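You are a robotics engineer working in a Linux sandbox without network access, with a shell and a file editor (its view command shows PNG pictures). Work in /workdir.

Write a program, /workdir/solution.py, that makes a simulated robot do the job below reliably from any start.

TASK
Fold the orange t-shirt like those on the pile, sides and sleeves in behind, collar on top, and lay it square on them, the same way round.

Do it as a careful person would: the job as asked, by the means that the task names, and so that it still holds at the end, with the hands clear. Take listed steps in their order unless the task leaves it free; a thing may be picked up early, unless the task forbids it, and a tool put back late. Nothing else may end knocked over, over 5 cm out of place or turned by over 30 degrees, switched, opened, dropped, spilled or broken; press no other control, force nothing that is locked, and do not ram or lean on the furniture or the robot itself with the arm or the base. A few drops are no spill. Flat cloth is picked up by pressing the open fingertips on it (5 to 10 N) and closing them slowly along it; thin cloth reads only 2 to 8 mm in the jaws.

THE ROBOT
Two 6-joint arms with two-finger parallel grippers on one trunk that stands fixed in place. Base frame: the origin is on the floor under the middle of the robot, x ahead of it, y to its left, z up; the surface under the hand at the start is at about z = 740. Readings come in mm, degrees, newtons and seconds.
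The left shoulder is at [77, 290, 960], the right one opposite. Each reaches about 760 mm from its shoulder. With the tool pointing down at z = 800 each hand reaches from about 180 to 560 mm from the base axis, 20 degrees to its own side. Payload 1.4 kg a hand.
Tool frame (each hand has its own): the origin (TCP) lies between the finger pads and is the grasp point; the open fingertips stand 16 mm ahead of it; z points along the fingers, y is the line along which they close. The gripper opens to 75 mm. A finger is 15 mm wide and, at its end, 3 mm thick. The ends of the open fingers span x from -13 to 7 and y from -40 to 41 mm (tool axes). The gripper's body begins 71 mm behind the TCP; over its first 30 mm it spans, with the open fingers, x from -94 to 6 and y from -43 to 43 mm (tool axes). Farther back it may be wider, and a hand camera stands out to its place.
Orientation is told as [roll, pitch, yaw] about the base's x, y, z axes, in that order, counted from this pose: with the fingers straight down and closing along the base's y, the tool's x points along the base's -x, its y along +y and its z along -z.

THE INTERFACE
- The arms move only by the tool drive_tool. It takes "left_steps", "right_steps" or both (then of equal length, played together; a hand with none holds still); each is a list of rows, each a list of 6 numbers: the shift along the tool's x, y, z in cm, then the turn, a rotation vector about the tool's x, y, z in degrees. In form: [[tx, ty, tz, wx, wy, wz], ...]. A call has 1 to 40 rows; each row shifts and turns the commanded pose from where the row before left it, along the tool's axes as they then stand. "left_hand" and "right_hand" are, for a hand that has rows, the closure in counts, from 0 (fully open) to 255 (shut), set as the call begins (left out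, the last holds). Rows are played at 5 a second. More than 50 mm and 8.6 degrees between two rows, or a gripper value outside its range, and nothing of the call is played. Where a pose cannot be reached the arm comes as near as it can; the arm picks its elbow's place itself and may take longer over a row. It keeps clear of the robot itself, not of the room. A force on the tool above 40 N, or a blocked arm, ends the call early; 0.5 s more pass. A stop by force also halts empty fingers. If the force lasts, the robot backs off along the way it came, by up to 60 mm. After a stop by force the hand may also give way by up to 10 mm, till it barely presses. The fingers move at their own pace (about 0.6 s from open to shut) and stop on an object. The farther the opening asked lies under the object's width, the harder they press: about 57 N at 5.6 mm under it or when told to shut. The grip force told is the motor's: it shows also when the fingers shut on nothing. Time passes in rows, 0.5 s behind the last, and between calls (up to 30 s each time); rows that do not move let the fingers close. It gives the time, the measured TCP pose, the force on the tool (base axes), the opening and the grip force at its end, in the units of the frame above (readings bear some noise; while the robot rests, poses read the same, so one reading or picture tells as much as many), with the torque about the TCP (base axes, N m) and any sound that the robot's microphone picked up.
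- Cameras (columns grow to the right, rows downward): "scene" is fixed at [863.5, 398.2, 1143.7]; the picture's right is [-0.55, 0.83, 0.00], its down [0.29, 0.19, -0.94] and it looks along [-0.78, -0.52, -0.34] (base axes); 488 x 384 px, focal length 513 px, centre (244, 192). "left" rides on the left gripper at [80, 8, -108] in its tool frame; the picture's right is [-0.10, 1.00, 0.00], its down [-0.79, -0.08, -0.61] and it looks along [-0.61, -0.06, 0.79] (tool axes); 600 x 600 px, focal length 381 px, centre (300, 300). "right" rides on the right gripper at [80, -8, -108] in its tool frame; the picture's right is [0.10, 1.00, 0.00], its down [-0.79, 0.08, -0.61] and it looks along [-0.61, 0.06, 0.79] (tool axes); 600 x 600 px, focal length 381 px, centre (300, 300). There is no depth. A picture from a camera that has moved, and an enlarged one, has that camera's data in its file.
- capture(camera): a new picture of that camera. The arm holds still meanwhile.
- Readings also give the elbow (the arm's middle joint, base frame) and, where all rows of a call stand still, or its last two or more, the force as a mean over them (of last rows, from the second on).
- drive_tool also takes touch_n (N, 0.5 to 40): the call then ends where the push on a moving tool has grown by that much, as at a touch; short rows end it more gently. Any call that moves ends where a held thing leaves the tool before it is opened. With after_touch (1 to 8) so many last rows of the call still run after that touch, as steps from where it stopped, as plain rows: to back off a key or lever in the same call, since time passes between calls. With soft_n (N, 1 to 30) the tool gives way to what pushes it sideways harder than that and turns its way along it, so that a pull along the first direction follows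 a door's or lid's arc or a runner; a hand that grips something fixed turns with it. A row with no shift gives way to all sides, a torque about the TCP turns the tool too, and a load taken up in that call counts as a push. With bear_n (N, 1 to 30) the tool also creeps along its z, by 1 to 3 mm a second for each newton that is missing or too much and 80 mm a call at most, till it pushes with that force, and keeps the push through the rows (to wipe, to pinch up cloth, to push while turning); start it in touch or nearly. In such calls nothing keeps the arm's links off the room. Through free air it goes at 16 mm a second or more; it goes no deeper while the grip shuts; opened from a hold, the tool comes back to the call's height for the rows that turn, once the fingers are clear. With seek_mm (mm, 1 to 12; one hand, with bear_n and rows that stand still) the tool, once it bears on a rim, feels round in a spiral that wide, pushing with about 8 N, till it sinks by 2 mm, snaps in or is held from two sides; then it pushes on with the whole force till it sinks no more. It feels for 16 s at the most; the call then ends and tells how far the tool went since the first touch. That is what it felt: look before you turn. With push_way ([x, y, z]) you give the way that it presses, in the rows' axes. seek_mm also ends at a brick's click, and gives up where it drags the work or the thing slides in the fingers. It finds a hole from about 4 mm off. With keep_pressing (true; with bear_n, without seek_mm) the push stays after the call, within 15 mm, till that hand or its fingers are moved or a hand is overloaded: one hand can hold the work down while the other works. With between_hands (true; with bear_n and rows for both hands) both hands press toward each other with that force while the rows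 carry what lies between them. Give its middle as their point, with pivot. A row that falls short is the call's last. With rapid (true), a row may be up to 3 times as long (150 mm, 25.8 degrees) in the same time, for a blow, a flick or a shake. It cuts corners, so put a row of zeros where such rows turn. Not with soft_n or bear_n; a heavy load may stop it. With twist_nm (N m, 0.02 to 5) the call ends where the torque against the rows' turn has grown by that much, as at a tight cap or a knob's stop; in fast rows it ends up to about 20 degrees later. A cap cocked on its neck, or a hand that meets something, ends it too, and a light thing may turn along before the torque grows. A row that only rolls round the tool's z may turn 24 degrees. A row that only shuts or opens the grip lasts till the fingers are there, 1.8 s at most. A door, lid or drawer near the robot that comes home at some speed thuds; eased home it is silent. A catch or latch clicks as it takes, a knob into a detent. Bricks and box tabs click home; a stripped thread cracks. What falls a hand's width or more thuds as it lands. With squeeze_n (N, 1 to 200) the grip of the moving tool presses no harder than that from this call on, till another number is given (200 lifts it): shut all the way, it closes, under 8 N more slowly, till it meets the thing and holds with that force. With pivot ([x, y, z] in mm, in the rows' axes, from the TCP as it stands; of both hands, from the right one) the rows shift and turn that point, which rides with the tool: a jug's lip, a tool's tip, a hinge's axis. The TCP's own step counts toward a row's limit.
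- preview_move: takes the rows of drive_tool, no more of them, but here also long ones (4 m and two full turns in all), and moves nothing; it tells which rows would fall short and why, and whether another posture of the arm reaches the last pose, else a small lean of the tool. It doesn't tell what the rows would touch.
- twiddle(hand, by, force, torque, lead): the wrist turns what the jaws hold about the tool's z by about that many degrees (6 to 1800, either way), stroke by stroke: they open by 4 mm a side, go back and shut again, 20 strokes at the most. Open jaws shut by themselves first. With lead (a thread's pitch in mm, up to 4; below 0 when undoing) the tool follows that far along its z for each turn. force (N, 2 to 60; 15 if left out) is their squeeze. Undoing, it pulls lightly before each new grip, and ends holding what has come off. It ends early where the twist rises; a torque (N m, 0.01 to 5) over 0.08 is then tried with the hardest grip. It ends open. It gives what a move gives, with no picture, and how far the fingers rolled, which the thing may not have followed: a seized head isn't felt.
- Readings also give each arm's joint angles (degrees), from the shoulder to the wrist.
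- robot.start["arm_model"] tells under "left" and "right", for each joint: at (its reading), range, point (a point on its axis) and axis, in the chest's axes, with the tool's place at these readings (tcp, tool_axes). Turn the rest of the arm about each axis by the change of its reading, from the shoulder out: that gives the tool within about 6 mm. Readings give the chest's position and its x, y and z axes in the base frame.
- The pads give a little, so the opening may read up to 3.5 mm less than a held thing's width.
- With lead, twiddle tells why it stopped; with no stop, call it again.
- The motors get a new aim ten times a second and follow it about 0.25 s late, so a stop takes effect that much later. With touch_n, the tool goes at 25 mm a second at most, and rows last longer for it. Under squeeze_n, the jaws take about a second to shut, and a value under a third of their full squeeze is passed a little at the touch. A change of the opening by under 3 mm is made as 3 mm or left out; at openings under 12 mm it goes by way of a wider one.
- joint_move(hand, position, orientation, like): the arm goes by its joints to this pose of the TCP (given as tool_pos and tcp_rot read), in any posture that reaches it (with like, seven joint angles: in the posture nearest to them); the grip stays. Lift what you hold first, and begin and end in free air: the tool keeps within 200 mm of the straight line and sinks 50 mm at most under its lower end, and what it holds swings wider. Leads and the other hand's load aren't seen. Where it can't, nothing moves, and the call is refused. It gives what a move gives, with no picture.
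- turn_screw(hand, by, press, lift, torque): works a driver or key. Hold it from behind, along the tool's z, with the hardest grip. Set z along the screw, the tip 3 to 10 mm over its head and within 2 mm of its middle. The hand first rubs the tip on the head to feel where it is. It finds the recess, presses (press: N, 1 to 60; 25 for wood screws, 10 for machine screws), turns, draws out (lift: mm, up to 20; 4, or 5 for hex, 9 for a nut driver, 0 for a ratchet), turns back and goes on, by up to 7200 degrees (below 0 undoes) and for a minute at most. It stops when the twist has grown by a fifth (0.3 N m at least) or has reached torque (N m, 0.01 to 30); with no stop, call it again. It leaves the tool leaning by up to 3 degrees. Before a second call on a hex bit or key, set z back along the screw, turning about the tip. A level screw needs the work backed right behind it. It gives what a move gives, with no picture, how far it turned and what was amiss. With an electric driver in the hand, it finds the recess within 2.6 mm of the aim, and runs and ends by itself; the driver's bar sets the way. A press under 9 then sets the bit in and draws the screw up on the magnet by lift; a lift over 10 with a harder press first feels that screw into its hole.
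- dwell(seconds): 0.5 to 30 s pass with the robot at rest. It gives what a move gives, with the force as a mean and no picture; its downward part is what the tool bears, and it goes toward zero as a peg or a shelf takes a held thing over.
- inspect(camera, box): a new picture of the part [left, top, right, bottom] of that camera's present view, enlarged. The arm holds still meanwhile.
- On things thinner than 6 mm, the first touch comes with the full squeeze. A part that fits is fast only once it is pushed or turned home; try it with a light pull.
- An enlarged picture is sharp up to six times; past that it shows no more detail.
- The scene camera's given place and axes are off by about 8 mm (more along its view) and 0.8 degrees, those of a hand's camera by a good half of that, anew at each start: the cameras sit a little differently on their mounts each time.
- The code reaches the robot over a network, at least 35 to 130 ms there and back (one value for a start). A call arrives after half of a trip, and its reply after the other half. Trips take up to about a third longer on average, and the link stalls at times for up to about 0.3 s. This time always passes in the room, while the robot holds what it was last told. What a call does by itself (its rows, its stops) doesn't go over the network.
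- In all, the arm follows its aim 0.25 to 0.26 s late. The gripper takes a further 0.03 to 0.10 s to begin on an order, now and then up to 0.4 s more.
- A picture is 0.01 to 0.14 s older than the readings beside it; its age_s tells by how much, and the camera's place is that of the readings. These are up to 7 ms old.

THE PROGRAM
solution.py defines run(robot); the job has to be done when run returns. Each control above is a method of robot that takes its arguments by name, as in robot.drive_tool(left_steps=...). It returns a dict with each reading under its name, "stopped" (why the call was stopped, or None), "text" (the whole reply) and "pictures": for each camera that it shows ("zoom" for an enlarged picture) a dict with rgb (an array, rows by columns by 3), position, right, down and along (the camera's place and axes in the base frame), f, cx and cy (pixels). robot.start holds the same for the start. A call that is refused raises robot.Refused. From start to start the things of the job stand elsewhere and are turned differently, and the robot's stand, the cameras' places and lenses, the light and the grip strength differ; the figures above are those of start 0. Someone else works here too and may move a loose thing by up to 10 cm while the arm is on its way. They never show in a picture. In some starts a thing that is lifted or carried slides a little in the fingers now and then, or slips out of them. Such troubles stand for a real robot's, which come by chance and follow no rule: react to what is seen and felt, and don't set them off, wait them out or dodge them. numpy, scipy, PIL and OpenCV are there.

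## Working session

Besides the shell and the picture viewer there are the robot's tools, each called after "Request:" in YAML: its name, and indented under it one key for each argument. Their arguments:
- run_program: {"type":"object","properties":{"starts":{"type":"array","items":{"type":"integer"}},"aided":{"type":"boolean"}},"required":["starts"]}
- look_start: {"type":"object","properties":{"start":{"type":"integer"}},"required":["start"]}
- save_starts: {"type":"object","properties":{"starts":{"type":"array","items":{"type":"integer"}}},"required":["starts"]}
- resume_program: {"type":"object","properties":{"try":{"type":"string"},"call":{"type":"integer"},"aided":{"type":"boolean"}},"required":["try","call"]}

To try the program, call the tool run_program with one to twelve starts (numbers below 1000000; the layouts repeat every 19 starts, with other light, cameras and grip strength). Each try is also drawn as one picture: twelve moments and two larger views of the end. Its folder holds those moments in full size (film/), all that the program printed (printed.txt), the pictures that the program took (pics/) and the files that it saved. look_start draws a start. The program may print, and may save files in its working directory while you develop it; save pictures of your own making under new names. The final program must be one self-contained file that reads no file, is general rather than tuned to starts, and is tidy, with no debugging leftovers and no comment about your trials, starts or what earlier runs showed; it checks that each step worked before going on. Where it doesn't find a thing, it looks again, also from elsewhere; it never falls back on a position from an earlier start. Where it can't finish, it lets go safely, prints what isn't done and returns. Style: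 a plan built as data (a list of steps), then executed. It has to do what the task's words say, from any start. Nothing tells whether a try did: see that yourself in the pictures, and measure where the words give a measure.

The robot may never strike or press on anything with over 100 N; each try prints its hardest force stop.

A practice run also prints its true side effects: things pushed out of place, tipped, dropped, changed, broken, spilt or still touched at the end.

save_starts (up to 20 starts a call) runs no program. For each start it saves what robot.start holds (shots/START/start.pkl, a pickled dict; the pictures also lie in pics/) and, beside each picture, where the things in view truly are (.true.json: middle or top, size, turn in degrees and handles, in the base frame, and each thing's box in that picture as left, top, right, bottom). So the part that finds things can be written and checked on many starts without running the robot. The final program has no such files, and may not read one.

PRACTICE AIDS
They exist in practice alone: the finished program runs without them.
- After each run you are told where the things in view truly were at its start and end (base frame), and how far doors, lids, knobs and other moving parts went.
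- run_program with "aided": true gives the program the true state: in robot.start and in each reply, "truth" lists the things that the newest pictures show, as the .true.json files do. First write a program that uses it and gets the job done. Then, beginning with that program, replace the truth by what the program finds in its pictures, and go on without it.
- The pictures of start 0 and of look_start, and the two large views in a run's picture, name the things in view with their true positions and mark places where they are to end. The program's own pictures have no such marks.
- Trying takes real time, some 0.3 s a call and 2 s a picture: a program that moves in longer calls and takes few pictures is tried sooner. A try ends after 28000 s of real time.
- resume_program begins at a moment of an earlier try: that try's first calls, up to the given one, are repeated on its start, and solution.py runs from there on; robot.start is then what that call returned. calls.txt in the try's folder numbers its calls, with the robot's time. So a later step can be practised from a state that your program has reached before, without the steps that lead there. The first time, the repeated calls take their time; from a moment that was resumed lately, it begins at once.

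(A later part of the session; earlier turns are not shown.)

```bash
cd /workdir && ls -la . src dev runs | head -120 && wc -l src/*.py dev/*.py
```

```text
.:
total 76
drwxr-xr-x  8 agent agent  4096 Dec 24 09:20 .
drwxr-xr-x 22 root  root   4096 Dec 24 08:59 ..
drwxr-xr-x  2 agent agent  4096 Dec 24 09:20 dev
drwxr-xr-x  2 agent agent  4096 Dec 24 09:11 pics
drwxr-xr-x 29 agent agent  4096 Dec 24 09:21 runs
drwxr-xr-x 21 agent agent  4096 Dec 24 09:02 shots
-rw-r--r--  1 agent agent 37920 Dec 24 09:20 solution.py
drwxr-xr-x  2 agent agent  4096 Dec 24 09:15 src
drwxr-xr-x  3 agent agent  4096 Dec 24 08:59 start0

dev:
total 660
drwxr-xr-x 2 agent agent  4096 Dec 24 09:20 .
drwxr-xr-x 8 agent agent  4096 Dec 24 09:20 ..
-rw-r--r-- 1 agent agent  4530 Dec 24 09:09 arm0.py
-rw-r--r-- 1 agent agent  2544 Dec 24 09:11 cal1.py
-rw-r--r-- 1 agent agent  2764 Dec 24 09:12 cal2.py
-rw-r--r-- 1 agent agent  1441 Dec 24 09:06 e2.py
-rw-r--r-- 1 agent agent  1068 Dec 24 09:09 e3.py
-rw-r--r-- 1 agent agent  2408 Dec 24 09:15 e4.py
-rw-r--r-- 1 agent agent  1171 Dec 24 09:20 e5.py
-rw-r--r-- 1 agent agent  2194 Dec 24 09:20 harness.py
-rw-r--r-- 1 agent agent  3108 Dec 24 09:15 kin_old.py
-rw-r--r-- 1 agent agent 51745 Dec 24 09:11 m0.pkl
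-rw-r--r-- 1 agent agent 50263 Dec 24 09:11 m1.pkl
-rw-r--r-- 1 agent agent 18527 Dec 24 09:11 m11.pkl
-rw-r--r-- 1 agent agent 41309 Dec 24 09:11 m15.pkl
-rw-r--r-- 1 agent agent 35055 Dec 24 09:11 m17.pkl
-rw-r--r-- 1 agent agent 35813 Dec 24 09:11 m4.pkl
-rw-r--r-- 1 agent agent 81623 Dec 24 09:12 n0.pkl
-rw-r--r-- 1 agent agent 53199 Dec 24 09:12 n1.pkl
-rw-r--r-- 1 agent agent 40299 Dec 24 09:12 n11.pkl
-rw-r--r-- 1 agent agent 50476 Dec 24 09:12 n15.pkl
-rw-r--r-- 1 agent agent 62007 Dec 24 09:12 n17.pkl
-rw-r--r-- 1 agent agent 49486 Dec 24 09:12 n4.pkl
-rw-r--r-- 1 agent agent   787 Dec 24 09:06 sheet.py
-rw-r--r-- 1 agent agent  3186 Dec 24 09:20 sk0.py
-rw-r--r-- 1 agent agent   661 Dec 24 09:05 t1.py
-rw-r--r-- 1 agent agent  1969 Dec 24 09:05 t2.py
-rw-r--r-- 1 agent agent  1061 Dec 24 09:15 t3.py
-rw-r--r-- 1 agent agent  1953 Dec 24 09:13 tips.py
-rw-r--r-- 1 agent agent   966 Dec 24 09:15 u.py
-rw-r--r-- 1 agent agent   798 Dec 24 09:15 views.py

runs:
total 116
drwxr-xr-x 29 agent agent 4096 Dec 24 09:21 .
drwxr-xr-x  8 agent agent 4096 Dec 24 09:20 ..
drwxr-xr-x  3 agent agent 4096 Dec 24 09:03 002_start1
drwxr-xr-x  4 agent agent 4096 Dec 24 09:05 003_start0
drwxr-xr-x  4 agent agent 4096 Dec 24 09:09 004_start0
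drwxr-xr-x  4 agent agent 4096 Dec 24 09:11 005_start0
drwxr-xr-x  4 agent agent 4096 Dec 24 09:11 005_start1
drwxr-xr-x  4 agent agent 4096 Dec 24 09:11 005_start11
drwxr-xr-x  4 agent agent 4096 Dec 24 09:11 005_start15
drwxr-xr-x  4 agent agent 4096 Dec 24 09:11 005_start17
drwxr-xr-x  4 agent agent 4096 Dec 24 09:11 005_start4
drwxr-xr-x  4 agent agent 4096 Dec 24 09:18 006_start0
drwxr-xr-x  4 agent agent 4096 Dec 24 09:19 006_start14
drwxr-xr-x  4 agent agent 4096 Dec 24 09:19 006_start5
drwxr-xr-x  4 agent agent 4096 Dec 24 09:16 006_start7
drwxr-xr-x  4 agent agent 4096 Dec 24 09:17 006_start8
drwxr-xr-x  4 agent agent 4096 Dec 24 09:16 006_start9
drwxr-xr-x  4 agent agent 4096 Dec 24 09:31 007_start0
drwxr-xr-x  4 agent agent 4096 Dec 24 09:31 007_start114
drwxr-xr-x  4 agent agent 4096 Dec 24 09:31 007_start133
drwxr-xr-x  4 agent agent 4096 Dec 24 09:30 007_start152
drwxr-xr-x  4 agent agent 4096 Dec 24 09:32 007_start171
drwxr-xr-x  4 agent agent 4096 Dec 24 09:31 007_start19
drwxr-xr-x  4 agent agent 4096 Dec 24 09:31 007_start190
drwxr-xr-x  4 agent agent 4096 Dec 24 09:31 007_start209
drwxr-xr-x  4 agent agent 4096 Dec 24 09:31 007_start38
drwxr-xr-x  4 agent agent 4096 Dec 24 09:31 007_start57
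drwxr-xr-x  4 agent agent 4096 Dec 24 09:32 007_start76
drwxr-xr-x  4 agent agent 4096 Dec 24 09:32 007_start95

src:
total 44
drwxr-xr-x 2 agent agent  4096 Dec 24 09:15 .
drwxr-xr-x 8 agent agent  4096 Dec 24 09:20 ..
-rw-r--r-- 1 agent agent 13160 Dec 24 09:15 cal.py
-rw-r--r-- 1 agent agent  6614 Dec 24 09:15 kin.py
-rw-r--r-- 1 agent agent 11595 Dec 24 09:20 rig.py
  268 src/cal.py
  186 src/kin.py
  239 src/rig.py
   79 dev/arm0.py
   46 dev/cal1.py
   56 dev/cal2.py
   18 dev/e2.py
   19 dev/e3.py
   42 dev/e4.py
   18 dev/e5.py
   36 dev/harness.py
   98 dev/kin_old.py
   14 dev/sheet.py
   46 dev/sk0.py
   12 dev/t1.py
   34 dev/t2.py
   17 dev/t3.py
   42 dev/tips.py
   15 dev/u.py
   14 dev/views.py
 1299 total
```

```bash
cd /workdir && cat src/kin.py src/cal.py
```

```text
import math

import cv2
import numpy as np
from scipy import ndimage
from scipy.spatial import cKDTree
from scipy.spatial.transform import Rotation

# ---------------------------------------------------------------- geometry (mm, degrees)

UP = np.array([0.0, 0.0, 1.0])


def norm(v):
    return np.linalg.norm(v, axis=-1)


def unit(v):
    v = np.asarray(v, float)
    return v / np.maximum(norm(v), 1e-9)[..., None]


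def dot(a, b):
    return (a * b).sum(-1)


def wrap(angle, period=360.0):
    return (angle + period / 2) % period - period / 2


def heading(v):
    v = np.asarray(v, float)
    return np.degrees(np.arctan2(v[..., 1], v[..., 0]))


def way(angle):
    return np.stack([np.cos(np.radians(angle)), np.sin(np.radians(angle))], -1)


def across(v):
    return np.stack([-v[..., 1], v[..., 0]], -1)


def at_height(xy, z):
    xy = np.asarray(xy, float)[..., :2]
    return np.concatenate([xy, (np.zeros(xy.shape[:-1]) + z)[..., None]], -1)


def turn(vector):
    return Rotation.from_rotvec(np.asarray(vector, float), degrees=True).as_matrix()


def turn_of(matrix):
    return Rotation.from_matrix(matrix).as_rotvec(degrees=True)


def grid(*axes):
    return np.stack(np.meshgrid(*axes, indexing="ij"), -1).reshape(-1, len(axes)).astype(float)


def disc(radius):
    size = 2 * int(round(radius)) + 1
    return cv2.getStructuringElement(cv2.MORPH_ELLIPSE, (size, size))


def blur(image, sigma):
    return cv2.GaussianBlur(np.asarray(image, np.float32), (0, 0), sigma)


# ---------------------------------------------------------------- the arms

HANDS = ("left", "right")
SIDE = {"left": 1.0, "right": -1.0}
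OTHER = {"left": "right", "right": "left"}
BASE = {hand: np.array([60.0, 300.0 * SIDE[hand], 960.0]) for hand in HANDS}
DOWN = np.diag([-1.0, 1.0, -1.0])
LOW = np.array([-148.0, -60.0, 24.0, -88.0, 12.0, -118.0])
HIGH = np.array([173.0, 118.0, 165.0, 88.0, 168.0, 118.0])
UPPER_ARM, FOREARM, FOREARM_KINK, WRIST = 264.0, 252.2, 13.76, 74.0
TCP = np.array([43.9, 0.0, 166.3])            # from the wrist's centre, in tool axes
TIP = TCP + [3.0, 0.0, 16.0]                  # between the fingertips
LENS = TCP + [80.0, 0.0, -108.0]
FULL_OPENING = 75.0


def attitude(yaw, lean, roll=0.0):
    """Tool axes: fingers down, rolled about themselves, leaned forward, then turned by yaw."""
    angles = np.stack(np.broadcast_arrays(yaw, -np.asarray(lean, float), roll), -1)
    matrix = Rotation.from_euler("ZYZ", angles.reshape(-1, 3), degrees=True).as_matrix()
    return (matrix @ DOWN).reshape(angles.shape[:-1] + (3, 3))


def links(hand, joints):
    """Shoulder, elbow, wrist joint, wrist centre and tool axes."""
    side = SIDE[hand]
    q = np.moveaxis(np.radians(joints), -1, 0)[..., None]
    out = np.concatenate([np.cos(q[0]), -side * np.sin(q[0]), 0 * q[0]], -1)

    def along(angle):
        return np.sin(angle) * out + np.cos(angle) * UP

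    pitch = q[1] + q[2] + q[3]
    shoulder = BASE[hand] + 20.0 * out
    elbow = shoulder + UPPER_ARM * along(q[1])
    wrist = elbow + FOREARM * along(q[1] + q[2] - math.radians(FOREARM_KINK))
    swing = side * (q[4] - math.pi / 2)
    z = np.cos(swing) * along(pitch) + np.sin(swing) * np.cross(UP, out)
    back = -along(pitch - math.pi / 2)
    x = np.cos(q[5]) * back - side * np.sin(q[5]) * np.cross(z, back)
    return shoulder, elbow, wrist, wrist + WRIST * along(pitch), np.stack([x, np.cross(z, x), z], -1)


def pose_of(hand, joints, point=TIP):
    *_, centre, axes = links(hand, joints)
    return centre + axes @ point, axes


def joints_for(hand, place, axes, point=TIP):
    """Joint angles for a pose; out of reach the elbow comes out beyond its range."""
    side = SIDE[hand]
    w = place - axes @ point - BASE[hand]
    out = unit(w * [1.0, 1.0, 0.0])
    x, z = axes[..., 0], axes[..., 2]
    pitch = np.arctan2(dot(z, out), z[..., 2]) % (2 * math.pi)
    swing = np.arcsin(np.clip(dot(z, np.cross(UP, out)), -1, 1))
    back = np.cos(pitch)[..., None] * out - np.sin(pitch)[..., None] * UP
    roll = np.arctan2(dot(np.cross(back, x), z), dot(back, x))
    u, v = dot(w, out) - 20.0 - WRIST * np.sin(pitch), w[..., 2] - WRIST * np.cos(pitch)
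    bend = np.arccos(np.clip((u * u + v * v - UPPER_ARM ** 2 - FOREARM ** 2) / (2 * UPPER_ARM * FOREARM), -1, 1))
    lift = np.arctan2(u, v) - np.arctan2(FOREARM * np.sin(bend), UPPER_ARM + FOREARM * np.cos(bend))
    bend = bend + math.radians(FOREARM_KINK)
    return np.degrees(np.stack([-side * np.arctan2(out[..., 1], out[..., 0]), lift, bend, pitch - lift - bend,
                                math.pi / 2 + side * swing, -side * roll], -1))


def slack(joints):
    return np.minimum(joints - LOW, HIGH - joints).min(-1)


HAND_BALLS = np.array([[0, 0, 0, 42], [0, 0, 50, 36], [0, 0, 90, 48], [25, 35, 100, 26], [25, -35, 100, 26],
                       [-25, 35, 100, 26], [-25, -35, 100, 26], [35, 15, 135, 24], [35, -15, 135, 24],
                       [44, 0, 165, 20], [75, 0, 50, 14], [130, 0, 50, 24]], float)
BALL_RADII = np.r_[[42.0] * 4, [40.0] * 4, HAND_BALLS[:, 3]]


def balls(hand, joints):
    """Centres of spheres (BALL_RADII) that wrap the arm, the gripper and its camera."""
    shoulder, elbow, wrist, centre, axes = links(hand, joints)
    arm = [a + (b - a) * k for a, b in ((shoulder, elbow), (elbow, wrist)) for k in (0.25, 0.5, 0.75, 1.0)]
    tool = centre[..., None, :] + np.einsum("...ij,kj->...ki", axes, HAND_BALLS[:, :3])
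    return np.concatenate([np.stack(arm, -2), tool], -2)


def arms_gap(joints):
    a, b = (balls(hand, joints[hand]) for hand in HANDS)
    return (norm(a[..., :, None, :] - b[..., None, :, :]) - BALL_RADII[:, None] - BALL_RADII).min((-1, -2))


def trunk_distance(points):
    """Distance from the beam that carries the arms and from the post on it."""
    beam = norm(np.maximum(np.abs(points - [10.0, 0.0, 860.0]) - [135.0, 385.0, 35.0], 0))
    return np.minimum(beam, norm(points[..., :2]) - 45.0)


def trunk_gap(hand, joints):
    return (trunk_distance(balls(hand, joints)) - BALL_RADII)[..., 6:].min(-1)


LEANS = np.arange(0.0, 101.0, 2.5)


def least_lean(hand, place, yaw, spare=5.0):
    """How far the fingers must lean to get to a place (inf where they cannot)."""
    place, yaw = np.asarray(place, float), np.asarray(yaw, float)
    fits = slack(joints_for(hand, place[..., None, :], attitude(yaw[..., None], LEANS))) > spare
    return np.where(fits.any(-1), LEANS[fits.argmax(-1)], np.inf)


def outward(hand, place):
    return heading(np.asarray(place)[..., :2] - BASE[hand][:2])


def distance(hand, place):
    return norm(np.asarray(place)[..., :2] - BASE[hand][:2])


# ---------------------------------------------------------------- pictures and self-calibration

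TABLE_Z = 740.0
GRIPPER_IN_VIEW = np.array([[0, 600], [0, 395], [150, 228], [238, 228], [238, 405], [355, 405], [355, 228],
                            [450, 228], [600, 395], [600, 600]])
FINGER_ENDS = np.array([[5.5, -39.3, 16.0], [5.5, 39.3, 16.0]]) + TCP


def colours(rgb):
    """Masks of orange cloth and of the green table top."""
    r, g, b = cv2.split(blur(rgb, 0.8))
    return (r > 1.4 * g) & (r > 2.0 * b) & (r > 35), (g > 1.1 * r + 3) & (g > 0.8 * b) & (g > 25)


def find_fingertips(rgb):
    cloth, table = colours(rgb)
    found = {}
    for finger, left in enumerate((140, 350)):
        other = (~(cloth | table))[215:315, left:left + 110].astype(np.uint8)
        other = cv2.morphologyEx(other, cv2.MORPH_OPEN, np.ones((3, 3), np.uint8))
        rows, columns = np.nonzero(other)
        if not len(rows) or not 10 < rows.min() < 78:
            continue
        top = rows.min()
        if all(4 < other[top + k].sum() < 14 + k for k in (6, 12, 20)) and np.ptp(columns[rows < top + 20]) < 34:
            found[finger] = np.array([left + columns[rows < top + 5].mean() + 0.5, 215.0 + top])
    return found


class Chart:
    """A raster over a level rectangle: rows run toward the robot, columns to its right."""

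    def __init__(self, low, high, step):
        self.high, self.step = np.asarray(high, float), step
        self.shape = tuple(int(n) for n in (self.high - low) / step)

    def places(self):
        return self.high - np.moveaxis(np.indices(self.shape, np.float32), 0, -1) * self.step

    def place(self, pixels):
        return self.high - np.asarray(pixels, float)[..., ::-1] * self.step

    def pixel(self, places):
        return ((self.high - np.asarray(places, float)[..., :2]) / self.step)[..., ::-1]

    def read(self, image, places):
        column, row = np.moveaxis(np.rint(self.pixel(places)).astype(int), -1, 0)
        return image[np.clip(row, 0, self.shape[0] - 1), np.clip(column, 0, self.shape[1] - 1)]

    def fill(self, polygon):
        corners = np.rint(self.pixel(polygon) * 8).astype(np.int32)
        return cv2.fillPoly(np.zeros(self.shape, np.uint8), [corners], 1, shift=3) > 0


TABLE_CHART = Chart((-100, -950), (1100, 950), 2.5)


def gravity_load(hand, joints):
    """Rough torque of the arm's own weight on each joint (N m)."""
    nudged = joints + np.r_[np.eye(6), -np.eye(6)] * 0.5
    _, elbow, wrist, centre, axes = links(hand, nudged)
    energy = 9.81e-3 * (1.1 * elbow[:, 2] + wrist[:, 2] + (centre + axes @ [9.0, 0.0, 56.0])[:, 2])
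    return (energy[:6] - energy[6:]) / math.radians(1)


def error_terms(hand, joints):
    """Linear map from zero offsets, sag and play to the error of each joint's reading."""
    load = gravity_load(hand, joints)
    return np.hstack([np.eye(6), -np.diag(load), -np.diag(np.tanh(load / 0.06))])


class Shot:
    """A hand camera's picture, with the best known place of the camera."""

    def __init__(self, hand, picture, joints):
        self.hand, self.joints, self.rgb = hand, joints, np.asarray(picture["rgb"], np.uint8)
        self.focal, self.centre = picture["f"], np.array([picture["cx"], picture["cy"]])
        self.position = np.array(picture["position"], float)
        self.axes = np.column_stack([picture["right"], picture["down"], picture["along"]])
        wrist, tool = pose_of(hand, joints, np.zeros(3))
        self.mount = tool.T @ (self.position - wrist), tool.T @ self.axes
        self.terms = error_terms(hand, joints)
        self.clear = cv2.fillPoly(np.ones(self.rgb.shape[:2], np.uint8), [GRIPPER_IN_VIEW], 0)

    def camera(self, errors):
        """The camera's place and axes, given errors of the joints (6) and of its mount (6)."""
        wrist, tool = pose_of(self.hand, self.joints + errors[..., :6], np.zeros(3))
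        position = wrist + np.einsum("...ij,...j->...i", tool, self.mount[0] + errors[..., 6:9])
        return position, tool @ self.mount[1] @ turn(errors[..., 9:12])

    def pixel(self, points):
        v = (points - self.position) @ self.axes
        return v[..., :2] / np.maximum(v[..., 2:], 1.0) * self.focal + self.centre

    def rays(self, pixels):
        return at_height((pixels - self.centre) / self.focal, 1.0)

    def place(self, pixels, z):
        v = self.rays(pixels) @ self.axes.T
        return self.position[:2] + v[..., :2] * (z - self.position[2]) / np.minimum(v[..., 2:], -1e-3)

    def laid_on(self, chart, z, *images):
        """The images as they would lie on a level plane at that height."""
        frame = np.column_stack([[0, -chart.step, 0], [-chart.step, 0, 0], at_height(chart.high, z) - self.position])
        lens = np.array([[self.focal, 0, self.centre[0] - 0.5], [0, self.focal, self.centre[1] - 0.5], [0, 0, 1]])
        return [cv2.warpPerspective(image, lens @ self.axes.T @ frame, chart.shape[::-1],
                                    flags=cv2.INTER_LINEAR | cv2.WARP_INVERSE_MAP) for image in images]

    def steepness(self):
        """For each pixel, how squarely it looks down; zero on the gripper and toward the horizon."""
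        size = self.rgb.shape[1::-1]
        pixels = np.stack(np.meshgrid(*(np.arange(5, n, 10) for n in size)), -1)
        down = cv2.resize((-unit(self.rays(pixels)) @ self.axes[2]).astype(np.float32), size)
        return down * (down > 0.3) * self.clear


class Grain:
    """The mottle of the table top in one shot, seen from above."""
    PATCH = 16

    def __init__(self, shot, z):
        self.position, self.axes = shot.position, shot.axes
        table = cv2.erode((colours(shot.rgb)[1] & (shot.steepness() > 0.4)).astype(np.uint8), disc(4))
        fineness = (shot.position[2] - z) / shot.focal / TABLE_CHART.step
        light = blur(np.log(shot.rgb.sum(2, dtype=np.float32) + 10), max(0.4, 0.5 / fineness))
        light, table = shot.laid_on(TABLE_CHART, z, light, table.astype(np.float32))
        table = (table > 0.99).astype(np.float32)

        def mean(image, sigma):
            return blur(image * table, sigma) / np.maximum(blur(table, sigma), 1e-3)

        mottle = mean(light, 1.0) - mean(light, 3.0)
        table = cv2.erode(table, disc(3))
        self.mottle = mottle * table / (np.sqrt(mean(mottle ** 2, 6.0)) + 1e-3)
        self.usable = cv2.blur(table, (2 * self.PATCH,) * 2) > 0.75
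        self.z = z

    def rays(self, pixels):
        v = (at_height(TABLE_CHART.place(pixels), self.z) - self.position) @ self.axes
        return v / v[:, 2:]

    def match(self, other, search):
        """Rays of both cameras that meet the same spots of the table, or None."""
        half, edge = self.PATCH, self.PATCH + search
        spots = np.argwhere((self.usable & other.usable)[edge:-edge - 1:18, edge:-edge - 1:18]) * 18 + edge
        pairs = []
        for row, column in spots[::len(spots) // 70 + 1]:
            score = cv2.matchTemplate(other.mottle[row - edge:row + edge + 1, column - edge:column + edge + 1],
                                      self.mottle[row - half:row + half + 1, column - half:column + half + 1],
                                      cv2.TM_CCORR) / (2 * half + 1) ** 2
            y, x = np.unravel_index(score.argmax(), score.shape)
            if 0 < y < 2 * search and 0 < x < 2 * search and score[y, x] > 0.15:
                dx, dy = ((a - c) / (2 * (a - 2 * b + c)) for a, b, c in (score[y, x - 1:x + 2], score[y - 1:y + 2, x]))
                pairs.append([[column, row], [column + x + dx - search, row + y + dy - search]])
        if len(pairs) < 7:
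            return None
        here, there = (np.ascontiguousarray(p) for p in np.moveaxis(np.array(pairs, np.float32), 1, 0))
        fit, good = cv2.estimateAffine2D(here, there, ransacReprojThreshold=1.6)
        if fit is None or good.sum() < max(7, 0.3 * len(pairs)) or np.abs(fit[:, :2] - np.eye(2)).max() > 0.2:
            return None
        good = good[:, 0] > 0
        return self.rays(here[good]), other.rays(there[good])


class Calibration:
    """Finds the errors of the joint readings and camera mounts from overlapping views of the table."""
    HAND_SPREAD = np.r_[[1.3, 0.7, 1.3, 2.5, 1.7, 2.8], [0, 0.06, 0.1, 0.5, 0.4, 0], [0, 0, 0, 0.3, 0.3, 0.2],
                        [3.5] * 3, [0.4] * 3]
    SHOT_SPREAD = np.array([0.2, 0.12, 0.12, 0.15, 0.25, 0.2])
    SHARED = 2 * len(HAND_SPREAD) + 1

    def __init__(self):
        self.shots, self.grains, self.ties = [], [], {}
        self.fingertips = {(hand, finger): [] for hand in HANDS for finger in (0, 1)}
        self.values = np.zeros(self.SHARED)

    @property
    def table_z(self):
        return TABLE_Z + self.values[0]

    def part(self, hand):
        first = 1 + HANDS.index(hand) * len(self.HAND_SPREAD)
        return np.arange(first, first + len(self.HAND_SPREAD))

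    def joint_error(self, hand, joints):
        return error_terms(hand, joints) @ self.values[self.part(hand)[:18]]

    def chain(self, index):
        """Linear map from all unknowns to one shot's joint errors, mount errors and table height."""
        shot = self.shots[index]
        part = self.part(shot.hand)
        chain = np.zeros((13, len(self.values)))
        chain[:6, part[:18]] = shot.terms
        chain[6:12, part[18:]] = chain[:6, self.SHARED + 6 * index:self.SHARED + 6 * index + 6] = np.eye(6)
        chain[12, 0] = 1.0
        return chain

    def add(self, shot, fingers_open):
        self.shots.append(shot)
        self.values = np.r_[self.values, np.zeros(6)]
        index = len(self.shots) - 1
        shot.position, shot.axes = shot.camera(self.chain(index) @ self.values)
        self.grains.append(Grain(shot, self.table_z))
        if fingers_open:
            for finger, pixel in find_fingertips(shot.rgb).items():
                self.fingertips[shot.hand, finger].append(pixel)
        self.tie(index, 10 if self.settled(shot.hand) else 36)
        self.solve()

    def settled(self, hand):
        return len({i for pair in self.ties for i in pair if self.shots[i].hand == hand}) >= 5

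    def tie(self, index, search):
        grain = self.grains[index]
        shared = [(grain.usable[::6, ::6] & other.usable[::6, ::6]).sum() for other in self.grains[:index]]
        for other in np.argsort(shared)[::-1][:5]:
            rays = grain.match(self.grains[other], search)
            if rays is not None:
                self.ties[index, int(other)] = rays

    def refine(self):
        self.grains = [Grain(shot, self.table_z) for shot in self.shots]
        self.ties = {}
        for index in range(1, len(self.shots)):
            self.tie(index, 12)
        self.solve()

    def solve(self):
        spread = np.r_[2.0, self.HAND_SPREAD, self.HAND_SPREAD, np.tile(self.SHOT_SPREAD, len(self.shots))]
        prior = 1.0 / np.maximum(spread, 1e-4) ** 2
        chains = [self.chain(index) for index in range(len(self.shots))]
        nudges = np.r_[np.zeros((1, 13)), np.eye(13) * 0.01]
        for tolerance in (40.0, 12.0, 4.0, 2.5):
            errors = [chain @ self.values + nudges for chain in chains]
            cameras = [shot.camera(e) for shot, e in zip(self.shots, errors)]
            normal, slope = np.diag(prior), prior * self.values

            def on_table(index, rays):
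                position, axes = cameras[index]
                v = rays @ axes.transpose(0, 2, 1)
                drop = TABLE_Z + errors[index][:, 12] - position[:, 2]
                spots = (position[:, None, :2] + v[..., :2] * drop[:, None, None] / v[..., 2:]).reshape(14, -1)
                return spots[0], (spots[1:] - spots[0]).T / 0.01

            for (a, b), (rays_a, rays_b) in self.ties.items():
                (spots_a, slopes_a), (spots_b, slopes_b) = on_table(a, rays_a), on_table(b, rays_b)
                miss = spots_a - spots_b
                weight = np.repeat(0.25 / (1 + (norm(miss.reshape(-1, 2)) / tolerance) ** 2), 2)
                slopes, chain = np.hstack([slopes_a, -slopes_b]), np.vstack([chains[a], chains[b]])
                used = np.flatnonzero(chain.any(0))
                slopes = slopes @ chain[:, used]
                normal[np.ix_(used, used)] += slopes.T @ (slopes * weight[:, None])
                slope[used] += slopes.T @ (weight * miss)
            for (hand, finger), pixels in self.fingertips.items():
                if pixels:
                    index = next(i for i, shot in enumerate(self.shots) if shot.hand == hand)
                    shot, e = self.shots[index], errors[index]
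                    v = np.einsum("ki,kij->kj", FINGER_ENDS[finger] - shot.mount[0] - e[:, 6:9],
                                  shot.mount[1] @ turn(e[:, 9:12]))
                    seen = v[:, :2] / v[:, 2:] * shot.focal + shot.centre
                    slopes = (seen[1:] - seen[0]).T / 0.01 @ chains[index]
                    normal += slopes.T @ slopes / 4.0
                    slope += slopes.T @ (seen[0] - np.median(pixels, 0)) / 4.0
            self.values -= np.linalg.solve(normal, slope)
        for shot, chain in zip(self.shots, chains):
            shot.position, shot.axes = shot.camera(chain @ self.values)
```

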